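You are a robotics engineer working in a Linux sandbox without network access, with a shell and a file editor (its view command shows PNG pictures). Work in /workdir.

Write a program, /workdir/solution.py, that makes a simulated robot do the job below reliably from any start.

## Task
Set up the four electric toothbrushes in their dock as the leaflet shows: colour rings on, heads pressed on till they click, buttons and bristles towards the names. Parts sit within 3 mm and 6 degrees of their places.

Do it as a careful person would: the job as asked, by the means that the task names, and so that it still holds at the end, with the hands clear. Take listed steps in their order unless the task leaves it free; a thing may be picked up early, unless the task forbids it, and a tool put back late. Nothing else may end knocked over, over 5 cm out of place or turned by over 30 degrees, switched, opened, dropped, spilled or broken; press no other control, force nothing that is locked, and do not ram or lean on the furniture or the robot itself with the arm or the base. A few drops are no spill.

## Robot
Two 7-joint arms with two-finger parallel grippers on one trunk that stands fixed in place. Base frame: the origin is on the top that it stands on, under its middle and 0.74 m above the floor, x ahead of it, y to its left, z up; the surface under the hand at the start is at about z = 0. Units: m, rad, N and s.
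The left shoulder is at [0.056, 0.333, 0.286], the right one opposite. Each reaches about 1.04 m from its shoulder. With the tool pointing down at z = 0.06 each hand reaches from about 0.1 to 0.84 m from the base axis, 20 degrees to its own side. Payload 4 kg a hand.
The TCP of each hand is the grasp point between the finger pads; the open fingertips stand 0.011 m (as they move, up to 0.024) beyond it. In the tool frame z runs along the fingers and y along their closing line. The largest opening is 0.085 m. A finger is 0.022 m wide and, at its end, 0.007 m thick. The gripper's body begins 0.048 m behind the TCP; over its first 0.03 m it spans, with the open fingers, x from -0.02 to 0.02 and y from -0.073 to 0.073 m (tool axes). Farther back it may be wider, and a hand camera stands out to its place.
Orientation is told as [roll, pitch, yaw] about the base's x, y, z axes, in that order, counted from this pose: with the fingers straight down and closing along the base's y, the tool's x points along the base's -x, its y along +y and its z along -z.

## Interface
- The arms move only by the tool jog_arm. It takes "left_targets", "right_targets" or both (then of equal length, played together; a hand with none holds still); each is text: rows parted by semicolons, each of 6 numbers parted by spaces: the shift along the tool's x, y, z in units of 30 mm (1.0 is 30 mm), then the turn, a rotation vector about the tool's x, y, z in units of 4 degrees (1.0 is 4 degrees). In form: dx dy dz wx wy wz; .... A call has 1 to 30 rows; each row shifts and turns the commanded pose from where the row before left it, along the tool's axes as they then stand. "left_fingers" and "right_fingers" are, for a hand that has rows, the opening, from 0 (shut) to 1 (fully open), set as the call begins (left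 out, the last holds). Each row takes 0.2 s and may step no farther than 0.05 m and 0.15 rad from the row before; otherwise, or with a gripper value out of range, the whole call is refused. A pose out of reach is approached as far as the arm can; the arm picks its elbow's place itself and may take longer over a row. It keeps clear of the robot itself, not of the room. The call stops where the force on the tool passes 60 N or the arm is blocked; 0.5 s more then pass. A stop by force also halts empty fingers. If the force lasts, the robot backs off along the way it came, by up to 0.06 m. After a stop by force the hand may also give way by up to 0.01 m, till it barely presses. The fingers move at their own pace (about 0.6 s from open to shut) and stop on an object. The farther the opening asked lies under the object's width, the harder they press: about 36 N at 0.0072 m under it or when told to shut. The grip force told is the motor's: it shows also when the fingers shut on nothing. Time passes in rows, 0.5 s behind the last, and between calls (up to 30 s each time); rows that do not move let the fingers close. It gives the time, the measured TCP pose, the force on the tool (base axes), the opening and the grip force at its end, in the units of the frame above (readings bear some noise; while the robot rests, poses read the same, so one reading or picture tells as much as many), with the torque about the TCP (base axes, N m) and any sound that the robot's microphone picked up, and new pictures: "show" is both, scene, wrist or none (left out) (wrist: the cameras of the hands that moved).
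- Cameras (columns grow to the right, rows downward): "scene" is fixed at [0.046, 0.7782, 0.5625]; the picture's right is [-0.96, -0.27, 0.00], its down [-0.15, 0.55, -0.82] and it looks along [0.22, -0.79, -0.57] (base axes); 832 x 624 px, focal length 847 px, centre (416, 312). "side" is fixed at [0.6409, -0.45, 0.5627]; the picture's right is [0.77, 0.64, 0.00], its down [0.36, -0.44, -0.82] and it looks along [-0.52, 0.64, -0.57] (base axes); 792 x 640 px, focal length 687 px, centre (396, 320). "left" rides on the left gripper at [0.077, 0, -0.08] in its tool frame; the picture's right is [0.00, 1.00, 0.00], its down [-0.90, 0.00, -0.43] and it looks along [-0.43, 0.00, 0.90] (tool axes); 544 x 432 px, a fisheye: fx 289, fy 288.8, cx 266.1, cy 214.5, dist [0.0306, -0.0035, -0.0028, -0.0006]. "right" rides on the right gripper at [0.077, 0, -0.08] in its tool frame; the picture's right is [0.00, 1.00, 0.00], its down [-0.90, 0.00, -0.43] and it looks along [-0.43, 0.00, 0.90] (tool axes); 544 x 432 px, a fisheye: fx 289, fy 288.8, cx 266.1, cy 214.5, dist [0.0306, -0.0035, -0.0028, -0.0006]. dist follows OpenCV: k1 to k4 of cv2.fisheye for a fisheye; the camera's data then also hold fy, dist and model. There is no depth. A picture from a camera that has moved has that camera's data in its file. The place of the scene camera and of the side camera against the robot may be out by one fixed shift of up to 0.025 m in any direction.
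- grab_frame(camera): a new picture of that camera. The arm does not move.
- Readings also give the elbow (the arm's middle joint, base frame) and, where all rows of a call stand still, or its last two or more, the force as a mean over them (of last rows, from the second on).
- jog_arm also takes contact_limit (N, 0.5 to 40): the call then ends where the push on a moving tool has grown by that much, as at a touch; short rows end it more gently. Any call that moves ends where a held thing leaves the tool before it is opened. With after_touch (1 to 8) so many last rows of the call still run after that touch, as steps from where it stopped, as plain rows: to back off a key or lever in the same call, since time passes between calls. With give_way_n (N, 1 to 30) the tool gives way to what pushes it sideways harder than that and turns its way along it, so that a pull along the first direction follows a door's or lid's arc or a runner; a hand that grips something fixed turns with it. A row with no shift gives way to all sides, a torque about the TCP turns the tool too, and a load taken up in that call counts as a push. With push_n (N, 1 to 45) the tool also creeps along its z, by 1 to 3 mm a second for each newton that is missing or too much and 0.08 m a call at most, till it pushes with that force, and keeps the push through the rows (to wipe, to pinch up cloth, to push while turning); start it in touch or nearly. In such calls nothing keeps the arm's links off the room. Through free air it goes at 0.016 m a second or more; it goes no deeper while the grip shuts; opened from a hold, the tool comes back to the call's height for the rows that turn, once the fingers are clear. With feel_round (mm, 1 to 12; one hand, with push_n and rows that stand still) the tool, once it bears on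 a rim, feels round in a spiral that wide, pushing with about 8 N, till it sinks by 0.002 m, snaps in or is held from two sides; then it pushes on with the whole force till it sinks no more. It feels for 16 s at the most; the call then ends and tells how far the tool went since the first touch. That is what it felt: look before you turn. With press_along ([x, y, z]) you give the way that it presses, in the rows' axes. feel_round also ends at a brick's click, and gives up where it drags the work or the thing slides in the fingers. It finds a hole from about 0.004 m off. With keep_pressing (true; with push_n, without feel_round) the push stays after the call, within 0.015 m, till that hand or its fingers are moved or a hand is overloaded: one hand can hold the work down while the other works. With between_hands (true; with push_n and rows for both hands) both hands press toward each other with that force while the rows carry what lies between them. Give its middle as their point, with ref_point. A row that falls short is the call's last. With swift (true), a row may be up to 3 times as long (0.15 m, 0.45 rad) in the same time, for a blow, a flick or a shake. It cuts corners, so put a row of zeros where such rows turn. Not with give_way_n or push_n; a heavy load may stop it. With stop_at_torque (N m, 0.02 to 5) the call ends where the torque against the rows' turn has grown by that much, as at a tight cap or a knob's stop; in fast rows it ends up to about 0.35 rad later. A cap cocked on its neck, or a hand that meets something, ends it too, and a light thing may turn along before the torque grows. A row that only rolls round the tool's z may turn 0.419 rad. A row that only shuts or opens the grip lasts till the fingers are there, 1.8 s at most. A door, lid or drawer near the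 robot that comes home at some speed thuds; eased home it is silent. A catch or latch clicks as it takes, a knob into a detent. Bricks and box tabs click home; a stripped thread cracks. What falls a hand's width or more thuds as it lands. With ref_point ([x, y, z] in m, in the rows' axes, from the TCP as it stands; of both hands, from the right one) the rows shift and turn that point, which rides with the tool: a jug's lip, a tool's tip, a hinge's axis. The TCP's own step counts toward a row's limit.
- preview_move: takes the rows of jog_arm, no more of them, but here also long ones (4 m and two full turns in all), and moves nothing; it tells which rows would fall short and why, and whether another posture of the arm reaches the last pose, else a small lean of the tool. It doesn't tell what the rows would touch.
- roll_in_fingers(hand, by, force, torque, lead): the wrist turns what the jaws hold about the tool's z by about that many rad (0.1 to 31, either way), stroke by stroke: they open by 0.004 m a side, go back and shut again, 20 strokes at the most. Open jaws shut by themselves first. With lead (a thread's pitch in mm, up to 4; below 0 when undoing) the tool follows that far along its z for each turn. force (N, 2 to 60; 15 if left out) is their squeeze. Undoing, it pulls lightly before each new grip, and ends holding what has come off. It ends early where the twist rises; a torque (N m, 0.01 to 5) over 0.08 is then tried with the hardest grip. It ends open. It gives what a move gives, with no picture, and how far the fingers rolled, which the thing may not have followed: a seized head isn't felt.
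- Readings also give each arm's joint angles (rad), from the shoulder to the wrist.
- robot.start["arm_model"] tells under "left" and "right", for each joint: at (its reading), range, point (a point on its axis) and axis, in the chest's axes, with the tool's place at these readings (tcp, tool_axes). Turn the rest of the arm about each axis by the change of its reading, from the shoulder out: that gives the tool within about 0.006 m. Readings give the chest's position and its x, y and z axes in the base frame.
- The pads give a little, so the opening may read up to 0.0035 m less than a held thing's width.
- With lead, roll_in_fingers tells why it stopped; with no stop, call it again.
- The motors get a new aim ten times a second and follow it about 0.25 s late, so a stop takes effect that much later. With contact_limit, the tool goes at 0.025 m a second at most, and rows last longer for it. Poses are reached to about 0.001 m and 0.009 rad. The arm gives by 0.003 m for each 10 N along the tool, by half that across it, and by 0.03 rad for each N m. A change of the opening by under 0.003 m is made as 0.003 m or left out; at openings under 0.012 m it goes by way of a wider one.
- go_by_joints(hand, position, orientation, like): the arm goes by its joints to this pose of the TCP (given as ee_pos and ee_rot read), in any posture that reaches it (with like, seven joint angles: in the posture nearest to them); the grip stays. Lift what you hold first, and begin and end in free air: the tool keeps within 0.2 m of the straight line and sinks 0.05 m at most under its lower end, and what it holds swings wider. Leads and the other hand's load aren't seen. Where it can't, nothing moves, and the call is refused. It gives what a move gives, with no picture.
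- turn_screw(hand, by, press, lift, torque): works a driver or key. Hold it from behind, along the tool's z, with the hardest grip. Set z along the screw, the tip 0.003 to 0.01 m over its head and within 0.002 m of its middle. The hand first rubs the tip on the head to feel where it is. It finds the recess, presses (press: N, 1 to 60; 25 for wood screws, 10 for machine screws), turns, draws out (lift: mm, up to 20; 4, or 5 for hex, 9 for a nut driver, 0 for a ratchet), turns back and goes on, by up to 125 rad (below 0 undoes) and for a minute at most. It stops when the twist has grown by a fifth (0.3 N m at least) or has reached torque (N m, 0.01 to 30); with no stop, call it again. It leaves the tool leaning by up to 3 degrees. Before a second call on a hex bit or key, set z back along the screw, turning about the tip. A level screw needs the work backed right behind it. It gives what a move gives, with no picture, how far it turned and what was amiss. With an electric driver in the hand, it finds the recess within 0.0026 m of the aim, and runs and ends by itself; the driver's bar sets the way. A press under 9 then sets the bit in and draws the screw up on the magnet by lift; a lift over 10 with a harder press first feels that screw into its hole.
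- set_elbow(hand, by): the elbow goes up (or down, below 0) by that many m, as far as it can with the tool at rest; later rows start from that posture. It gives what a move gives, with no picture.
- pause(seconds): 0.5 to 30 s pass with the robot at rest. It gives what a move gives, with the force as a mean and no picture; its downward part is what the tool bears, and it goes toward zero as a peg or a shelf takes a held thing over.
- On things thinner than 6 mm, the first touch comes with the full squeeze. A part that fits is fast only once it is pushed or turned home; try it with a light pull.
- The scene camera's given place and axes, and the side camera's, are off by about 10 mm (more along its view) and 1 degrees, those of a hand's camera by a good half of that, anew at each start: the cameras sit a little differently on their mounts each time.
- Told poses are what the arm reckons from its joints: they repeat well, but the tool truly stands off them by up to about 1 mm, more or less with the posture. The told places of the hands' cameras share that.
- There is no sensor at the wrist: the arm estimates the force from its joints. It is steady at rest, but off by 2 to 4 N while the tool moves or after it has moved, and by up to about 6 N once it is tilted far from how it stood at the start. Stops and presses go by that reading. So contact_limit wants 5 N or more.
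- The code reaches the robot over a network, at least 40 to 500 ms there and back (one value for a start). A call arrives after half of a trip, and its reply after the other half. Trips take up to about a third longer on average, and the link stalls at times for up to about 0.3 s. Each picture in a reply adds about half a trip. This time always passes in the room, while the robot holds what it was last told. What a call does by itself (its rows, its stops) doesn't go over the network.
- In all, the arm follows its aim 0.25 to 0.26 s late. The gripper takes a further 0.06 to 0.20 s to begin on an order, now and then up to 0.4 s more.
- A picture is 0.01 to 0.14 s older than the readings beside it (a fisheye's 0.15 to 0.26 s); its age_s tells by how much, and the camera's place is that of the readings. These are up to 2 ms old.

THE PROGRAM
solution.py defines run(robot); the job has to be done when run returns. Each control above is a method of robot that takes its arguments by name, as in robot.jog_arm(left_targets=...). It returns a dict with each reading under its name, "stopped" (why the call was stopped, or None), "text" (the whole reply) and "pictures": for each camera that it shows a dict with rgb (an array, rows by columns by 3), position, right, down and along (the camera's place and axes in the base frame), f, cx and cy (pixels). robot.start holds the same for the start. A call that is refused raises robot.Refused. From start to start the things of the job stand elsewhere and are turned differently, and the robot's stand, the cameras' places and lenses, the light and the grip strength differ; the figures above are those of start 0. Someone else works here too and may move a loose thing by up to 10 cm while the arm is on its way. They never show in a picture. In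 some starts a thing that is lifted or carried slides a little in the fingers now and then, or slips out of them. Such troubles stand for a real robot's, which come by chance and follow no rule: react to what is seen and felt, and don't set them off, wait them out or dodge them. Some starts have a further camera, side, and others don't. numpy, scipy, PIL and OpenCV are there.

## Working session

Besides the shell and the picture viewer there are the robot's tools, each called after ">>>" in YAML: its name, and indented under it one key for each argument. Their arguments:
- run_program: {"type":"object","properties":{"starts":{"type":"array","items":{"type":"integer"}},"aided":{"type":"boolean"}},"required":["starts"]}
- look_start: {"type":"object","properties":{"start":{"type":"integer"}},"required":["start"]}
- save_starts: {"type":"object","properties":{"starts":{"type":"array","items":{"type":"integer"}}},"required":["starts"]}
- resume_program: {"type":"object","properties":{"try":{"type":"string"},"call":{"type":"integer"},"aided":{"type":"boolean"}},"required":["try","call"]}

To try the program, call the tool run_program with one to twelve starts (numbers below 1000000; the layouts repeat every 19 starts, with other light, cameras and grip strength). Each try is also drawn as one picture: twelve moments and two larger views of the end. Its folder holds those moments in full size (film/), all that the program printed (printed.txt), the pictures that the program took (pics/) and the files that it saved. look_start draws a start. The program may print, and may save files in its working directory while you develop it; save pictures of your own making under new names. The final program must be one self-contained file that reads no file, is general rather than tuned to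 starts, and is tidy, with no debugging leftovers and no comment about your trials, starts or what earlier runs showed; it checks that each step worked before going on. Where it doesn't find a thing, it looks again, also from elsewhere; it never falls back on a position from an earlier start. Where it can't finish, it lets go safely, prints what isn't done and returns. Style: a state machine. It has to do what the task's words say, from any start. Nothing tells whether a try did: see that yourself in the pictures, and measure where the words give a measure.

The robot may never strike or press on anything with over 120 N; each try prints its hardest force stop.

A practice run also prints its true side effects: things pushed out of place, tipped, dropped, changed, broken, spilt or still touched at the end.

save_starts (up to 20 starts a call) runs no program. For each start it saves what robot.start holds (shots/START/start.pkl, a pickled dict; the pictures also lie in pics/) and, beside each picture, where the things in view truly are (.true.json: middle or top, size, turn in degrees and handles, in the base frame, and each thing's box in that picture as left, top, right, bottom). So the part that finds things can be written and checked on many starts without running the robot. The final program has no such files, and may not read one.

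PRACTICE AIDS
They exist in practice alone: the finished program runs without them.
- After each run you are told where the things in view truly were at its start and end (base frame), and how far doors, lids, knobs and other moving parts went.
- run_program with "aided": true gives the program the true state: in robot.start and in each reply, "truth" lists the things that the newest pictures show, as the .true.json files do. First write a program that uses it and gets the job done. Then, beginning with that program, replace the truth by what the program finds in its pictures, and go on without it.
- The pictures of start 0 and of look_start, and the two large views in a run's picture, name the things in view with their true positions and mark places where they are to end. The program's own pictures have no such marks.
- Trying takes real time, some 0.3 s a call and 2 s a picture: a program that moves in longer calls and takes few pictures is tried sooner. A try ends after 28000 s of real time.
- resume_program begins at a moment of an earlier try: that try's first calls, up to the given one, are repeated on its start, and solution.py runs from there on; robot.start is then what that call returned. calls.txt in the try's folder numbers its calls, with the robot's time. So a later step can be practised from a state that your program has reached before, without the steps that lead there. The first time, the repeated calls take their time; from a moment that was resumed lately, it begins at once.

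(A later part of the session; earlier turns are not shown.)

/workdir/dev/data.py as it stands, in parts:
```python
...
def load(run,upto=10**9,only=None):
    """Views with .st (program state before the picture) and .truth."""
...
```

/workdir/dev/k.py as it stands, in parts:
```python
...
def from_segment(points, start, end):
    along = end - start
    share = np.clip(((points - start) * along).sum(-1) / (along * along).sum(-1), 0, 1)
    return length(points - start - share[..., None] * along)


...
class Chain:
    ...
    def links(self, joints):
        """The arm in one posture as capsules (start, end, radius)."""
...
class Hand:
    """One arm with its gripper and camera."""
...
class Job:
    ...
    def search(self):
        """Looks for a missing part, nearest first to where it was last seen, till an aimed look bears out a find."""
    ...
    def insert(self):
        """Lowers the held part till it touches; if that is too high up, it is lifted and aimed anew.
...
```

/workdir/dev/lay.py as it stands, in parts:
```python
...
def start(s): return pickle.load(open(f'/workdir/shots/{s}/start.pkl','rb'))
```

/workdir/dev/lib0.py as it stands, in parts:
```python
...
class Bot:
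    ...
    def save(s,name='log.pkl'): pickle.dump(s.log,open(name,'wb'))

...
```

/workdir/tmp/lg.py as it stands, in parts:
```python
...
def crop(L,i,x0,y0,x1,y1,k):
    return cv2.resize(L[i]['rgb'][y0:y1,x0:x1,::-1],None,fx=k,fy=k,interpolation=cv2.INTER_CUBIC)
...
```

View /workdir/runs/033_start93/film.png

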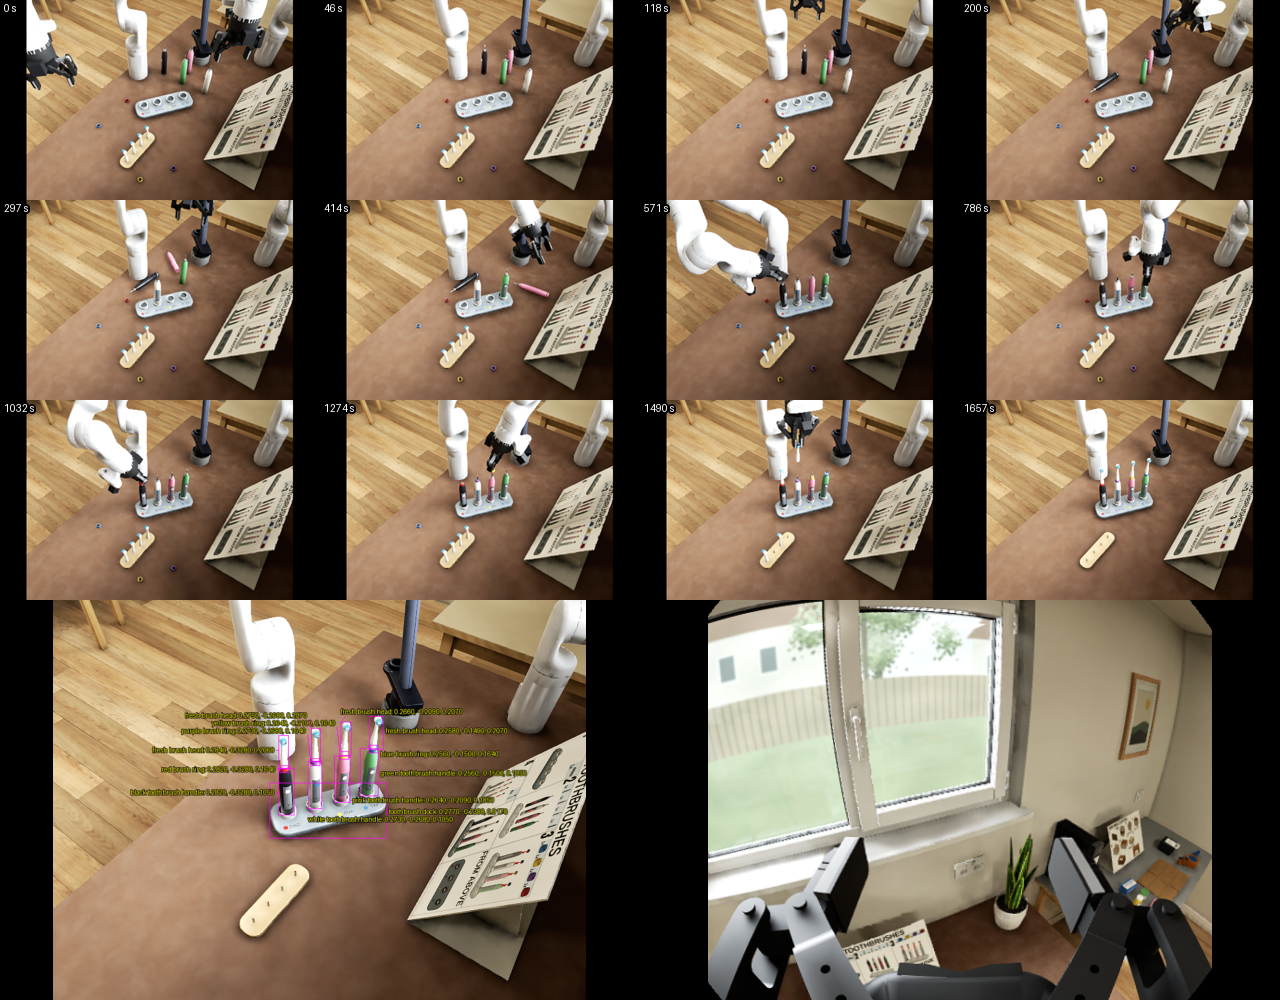

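```bash
cd /workdir; cat > tmp/chk033.py <<'E'
import numpy as np
D={
92:((.18,.026,-89),[(.185,.117,-88),(.187,.056,-87),(.189,-.003,-90),(.19,-.064,-89)],[(.186,.117),(.187,.056),(.189,-.004),(.19,-.064)],[(.187,-.003,-89),(.183,.117,-91),(.188,-.064,-90),(.185,.056,-90)]),
93:((.277,-.238,99),[(.282,-.328,99),(.273,-.268,100),(.264,-.209,100),(.256,-.15,99)],[(.282,-.328),(.273,-.268),(.264,-.21),(.256,-.15)],[(.284,-.328,96),(.258,-.149,95),(.275,-.268,98),(.266,-.209,96)]),
94:((.363,-.236,13),[(.273,-.248,13),(.332,-.235,13),(.391,-.222,13),(.449,-.209,12)],[(.273,-.248),(.333,-.235),(.391,-.221),(.449,-.209)],[(.274,-.25,11),(.333,-.237,13),(.391,-.224,12),(.45,-.211,11)]),
95:((.289,.225,-171),[(.38,.232,-170),(.32,.223,-168),(.26,.212,-168),(.202,.202,-170)],[(.38,.232),(.32,.222),(.261,.212),(.202,.202)],[(.26,.214,-169),(.319,.225,-169),(.202,.204,-172),(.379,.234,-168)]),
115:((.18,.149,-171),[(.271,.155,-172),(.21,.145,-171),(.151,.138,-170),(.091,.128,-173)],[(.271,.154),(.211,.146),(.151,.138),(.091,.128)],[(.27,.157,-172),(.21,.147,-169),(.091,.13,-175),(.151,.14,-172)]),
97:((.35,-.286,-45),[(.293,-.217,-47),(.334,-.259,-42),(.377,-.302,-44),(.42,-.344,-44)],[(.293,-.217),(.335,-.258),(.377,-.302),(.42,-.344)],[(.291,-.218,-45),(.333,-.26,-45),(.418,-.345,-46),(.375,-.303,-43)]),
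98:((.243,.067,-91),[(.253,.156,-94),(.252,.096,-90),(.251,.036,-91),(.25,-.023,-90)],[(.252,.156),(.252,.096),(.251,.037),(.25,-.023)],[(.251,.156,-91),(.248,-.023,-91),(.25,.096,-92),(.249,.037,-90)]),
99:((.169,.035,108),[(.189,-.052,110),(.17,.005,106),(.152,.062,108),(.133,.118,108)],[(.189,-.052),(.171,.004),(.152,.062),(.134,.118)],[(.172,.005,107),(.191,-.052,108),(.154,.063,108),(.135,.119,110)]),
119:((.191,.235,-84),[(.189,.326,-84),(.196,.267,-82),(.203,.207,-83),(.21,.147,-85)],[(.189,.326),(.197,.267),(.204,.207),(.21,.147)],[(.208,.147,-84),(.201,.206,-81),(.194,.266,-84),(.187,.325,-82)]),
120:((.34,-.245,-5),[(.251,-.229,-6),(.311,-.234,-4),(.37,-.239,-5),(.431,-.243,-5)],[(.251,-.229),(.312,-.234),(.37,-.238),(.43,-.244)],[(.251,-.231,-4),(.311,-.236,-3),(.37,-.241,-8),(.432,-.246,-5)]),
}
for s,(d,H,R,T) in D.items():
    a=np.radians(d[2]); M=np.array([[np.cos(a),-np.sin(a)],[np.sin(a),np.cos(a)]])
    g=lambda y:np.array([d[:2]+M@[(k-1.5)*.06,y] for k in range(4)])
    eh=np.linalg.norm(np.array(H)[:,:2]-g(.008),axis=1).max(); er=np.linalg.norm(np.array(R)-g(.008),axis=1).max()
    et=np.linalg.norm(np.array(T)[:,None,:2]-g(.006),axis=2).min(0).max()
    print(s,'mm handle %.1f ring %.1f head %.1f'%(eh*1e3,er*1e3,et*1e3),'deg handle',max(abs(h[2]-d[2]) for h in H),'head',max(abs(h[2]-d[2]) for h in T))
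E
python tmp/chk033.py
python - <<'E'
from PIL import Image
import glob
S=[92,93,94,95,115,97,98,99,119,120]
W=Image.new('RGB',(5*384,2*300))
for i,s in enumerate(S):
    im=Image.open(f'/workdir/runs/033_start{s}/film.png').crop((53,600,586,1000)).resize((384,288))
    W.paste(im,((i%5)*384,(i//5)*300))
W.save('/workdir/tmp/ends033.png')
E
```

```text
92 mm handle 1.7 ring 1.0 head 1.7 deg handle 2 head 2
93 mm handle 1.2 ring 1.2 head 1.5 deg handle 1 head 4
94 mm handle 1.0 ring 1.0 head 1.3 deg handle 1 head 2
95 mm handle 1.2 ring 1.2 head 1.4 deg handle 3 head 3
115 mm handle 1.7 ring 1.7 head 1.6 deg handle 2 head 4
97 mm handle 1.0 ring 1.3 head 0.5 deg handle 3 head 2
98 mm handle 1.0 ring 1.0 head 1.0 deg handle 3 head 1
99 mm handle 1.2 ring 1.1 head 1.3 deg handle 2 head 2
119 mm handle 1.8 ring 2.2 head 1.8 deg handle 2 head 3
120 mm handle 2.0 ring 1.7 head 2.0 deg handle 1 head 3
```

View /workdir/tmp/ends033.png

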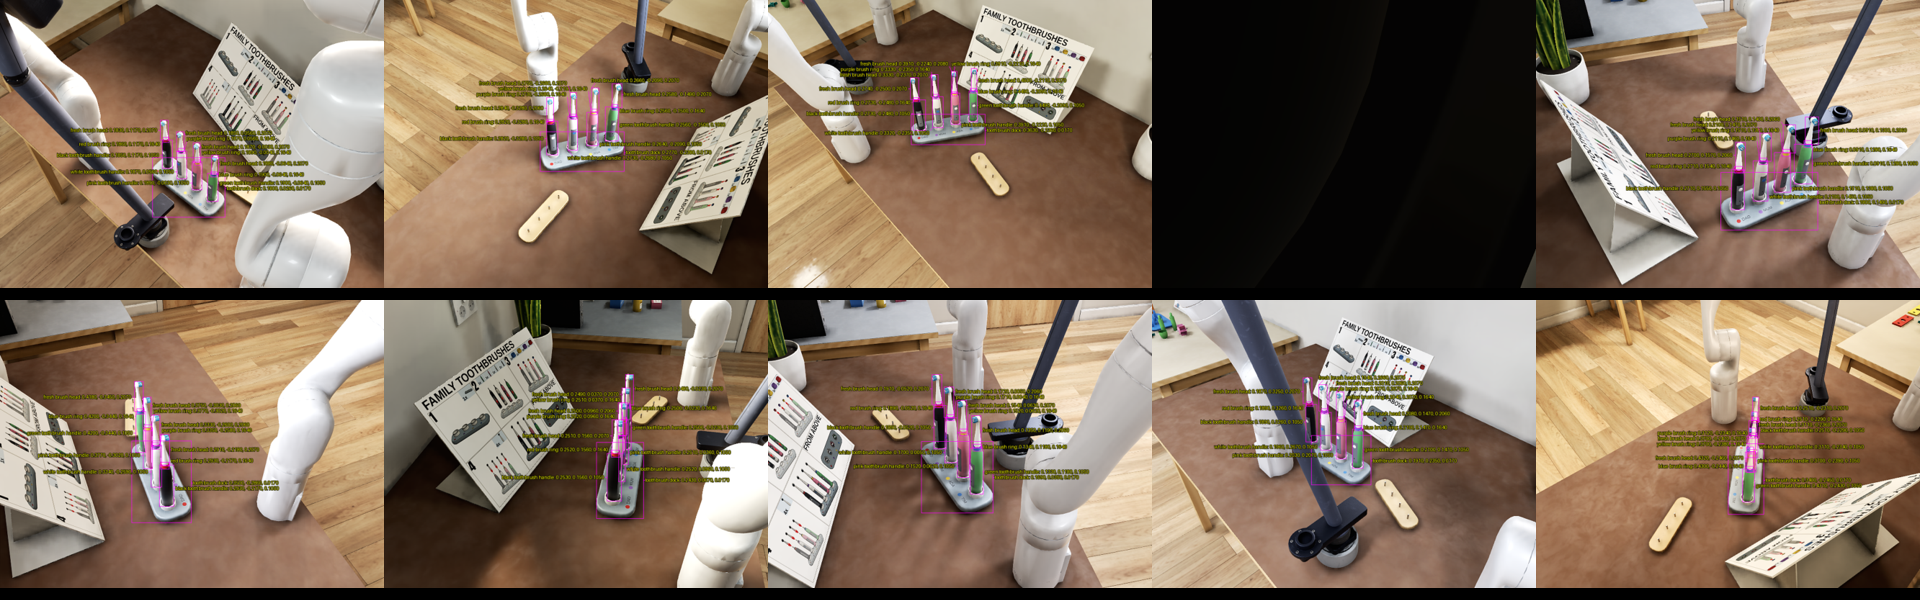

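View /workdir/runs/033_start95/film.png

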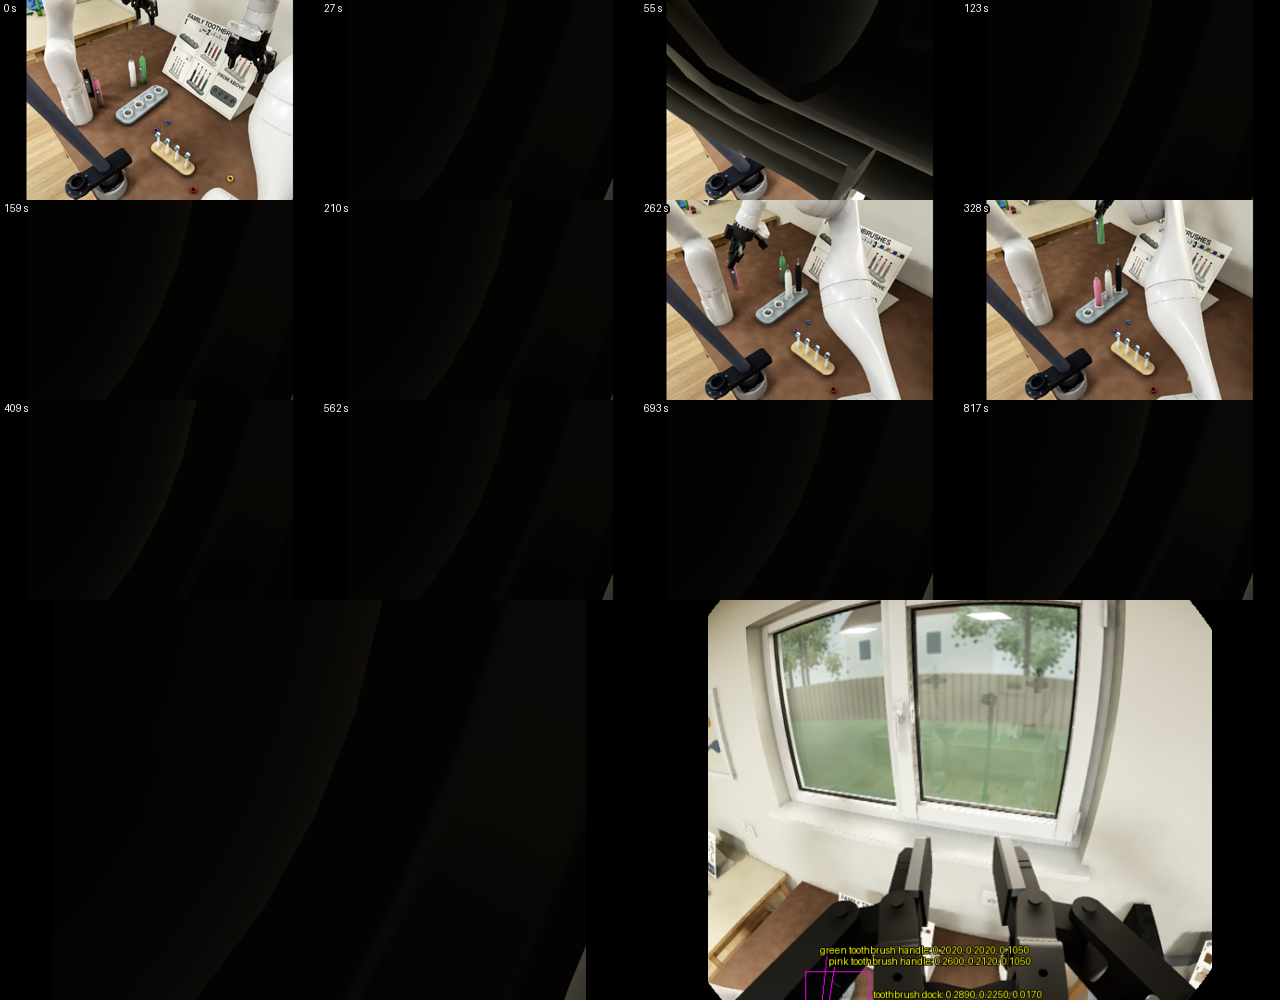

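```bash
cd /workdir; ls runs/033_start95/pics | tail -4; ls runs/033_start95/film; cat runs/033_start95/pics/000_scene.json 2>/dev/null | head -30
```

```text
404_left.json
404_left.png
407_left.json
407_left.png
00_0s.png
01_27s.png
02_55s.png
03_123s.png
04_159s.png
05_210s.png
06_262s.png
07_328s.png
08_409s.png
09_562s.png
10_693s.png
11_817s.png
{"position": [-0.1267, -0.3878, 0.6964], "right": [0.7824, -0.6228, 0.0], "down": [-0.414, -0.52, -0.7471], "along": [0.4653, 0.5845, -0.6647], "f": 736.2, "cx": 416.0, "cy": 312.0, "age_s": 0.062}
```

```bash
cd /workdir; export OPENBLAS_NUM_THREADS=1; ls shots | tr '\n' ' '; echo; cat > tmp/cams.py <<'E'
import glob,json,pickle,re,sys
sys.path.insert(0,'/workdir')
import numpy as np, solution as S
cams={}
for f in glob.glob('/workdir/runs/*/pics/000_s*.json')+glob.glob('/workdir/shots/*/pics/000_s*.json'):
    if 'true' in f: continue
    m=re.search(r'start(\d+)/pics|shots/(\d+)/',f); s=int(m.group(1) or m.group(2))
    cams[(s,f.split('_')[-1][:-5])]=np.array(json.load(open(f))['position'])
st=pickle.load(open(sorted(glob.glob('/workdir/shots/*/start.pkl'))[0],'rb'))
class R: start=st
H=[S.Hand(R,s) for s in ('left','right')]
def gap(c,j,p):
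    return min(S.from_segment(p,a,b)-r for a,b,r in c.links(j))
print(len(cams))
for (s,n),p in sorted(cams.items(),key=lambda kv:(kv[0][0]%19,kv[0])):
    rest=min(gap(h.chain,h.rest,p) for h in H)
    sv=min(gap(h.chain,h.chain.signs*(sw*h.inward,l,0,1.62,0,1.32-l,sp),p) for h in H for sw,l in((.3,-.3),(1.,-.15)) for sp in(-2,0,2))
    print(s%19,s,n,p.round(2),'rest %.2f survey %.2f'%(rest,sv),'***' if min(rest,sv)<0.06 else '')
E
python tmp/cams.py | awk '{k=$1" "$3; if(!(k in seen) || /\*\*\*/){print; seen[k]=1}}' | head -80
```

```text
0 1 10 11 12 13 14 15 16 17 18 2 3 4 5 6 7 8 9 
92
0 0 scene [0.05 0.78 0.56] rest 0.37 survey 0.36 
0 0 side [ 0.64 -0.45  0.56] rest 0.58 survey 0.32 
0 95 scene [-0.13 -0.39  0.7 ] rest -0.02 survey 0.02 ***
1 1 scene [0.39 0.59 0.88] rest 0.30 survey 0.31 
1 1 side [-0.2   0.37  0.92] rest 0.05 survey 0.22 ***
2 2 scene [ 0.62 -0.97  0.63] rest 0.81 survey 0.69 
2 2 side [-0.16  0.14  0.63] rest 0.20 survey 0.21 
2 97 scene [0.06 0.17 0.7 ] rest 0.21 survey 0.03 ***
3 3 scene [0.27 0.75 0.59] rest 0.44 survey 0.38 
3 3 side [-0.25  1.32  0.95] rest 0.90 survey 0.95 
4 4 scene [0.46 0.59 0.76] rest 0.39 survey 0.31 
4 4 side [-0.37 -0.4   0.78] rest 0.22 survey 0.27 
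5 5 scene [ 0.34 -0.46  0.71] rest 0.28 survey 0.14 
5 5 side [-0.34 -0.65  0.92] rest 0.31 survey 0.40 
6 6 scene [ 0.48 -1.35  0.78] rest 1.03 survey 1.01 
6 6 side [ 0.84 -0.25  0.83] rest 0.62 survey 0.52 
7 7 scene [-0.11 -0.31  0.75] rest 0.02 survey 0.04 ***
7 7 side [0.35 0.6  0.75] rest 0.35 survey 0.28 
8 8 scene [ 0.68 -0.94  0.58] rest 0.84 survey 0.70 
8 8 side [ 1.23 -0.58  0.92] rest 1.03 survey 0.96 
9 9 scene [-0.15  0.34  0.73] rest 0.01 survey 0.05 ***
9 9 side [-0.12 -0.92  0.96] rest 0.49 survey 0.56 
10 10 scene [-0.17 -0.4   0.71] rest 0.02 survey 0.06 ***
10 10 side [0.26 0.7  0.71] rest 0.41 survey 0.33 
10 86 side [-0.04 -0.44  0.77] rest 0.02 survey 0.05 ***
11 11 scene [ 0.29 -0.28  1.31] rest 0.28 survey 0.49 
11 11 side [-0.65  0.89  1.01] rest 0.70 survey 0.80 
12 12 scene [-0.34 -0.14  0.73] rest 0.28 survey 0.31 
12 12 side [ 0.8  -0.41  0.72] rest 0.62 survey 0.47 
13 13 scene [ 0.44 -0.64  0.74] rest 0.42 survey 0.34 
13 13 side [-0.24 -0.45  0.83] rest 0.11 survey 0.19 
13 89 scene [-0.17 -0.45  0.81] rest 0.05 survey 0.13 ***
14 14 scene [ 0.29 -0.94  0.62] rest 0.62 survey 0.56 
14 14 side [0.07 0.11 0.75] rest 0.23 survey 0.06 ***
15 15 scene [ 0.27 -0.66  0.76] rest 0.35 survey 0.31 
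15 15 side [-0.25  1.04  1.27] rest 0.68 survey 0.85 
16 16 scene [-0.23 -0.25  0.74] rest 0.13 survey 0.16 
16 16 side [ 0.35 -0.44  0.74] rest 0.26 survey 0.14 
17 17 scene [ 0.91 -0.23  0.77] rest 0.71 survey 0.57 
17 17 side [-0.23 -0.1   0.76] rest 0.25 survey 0.27 
18 18 scene [ 0.69 -0.77  0.86] rest 0.64 survey 0.62 
18 18 side [ 1.14 -0.46  1.13] rest 0.93 survey 0.94 
```

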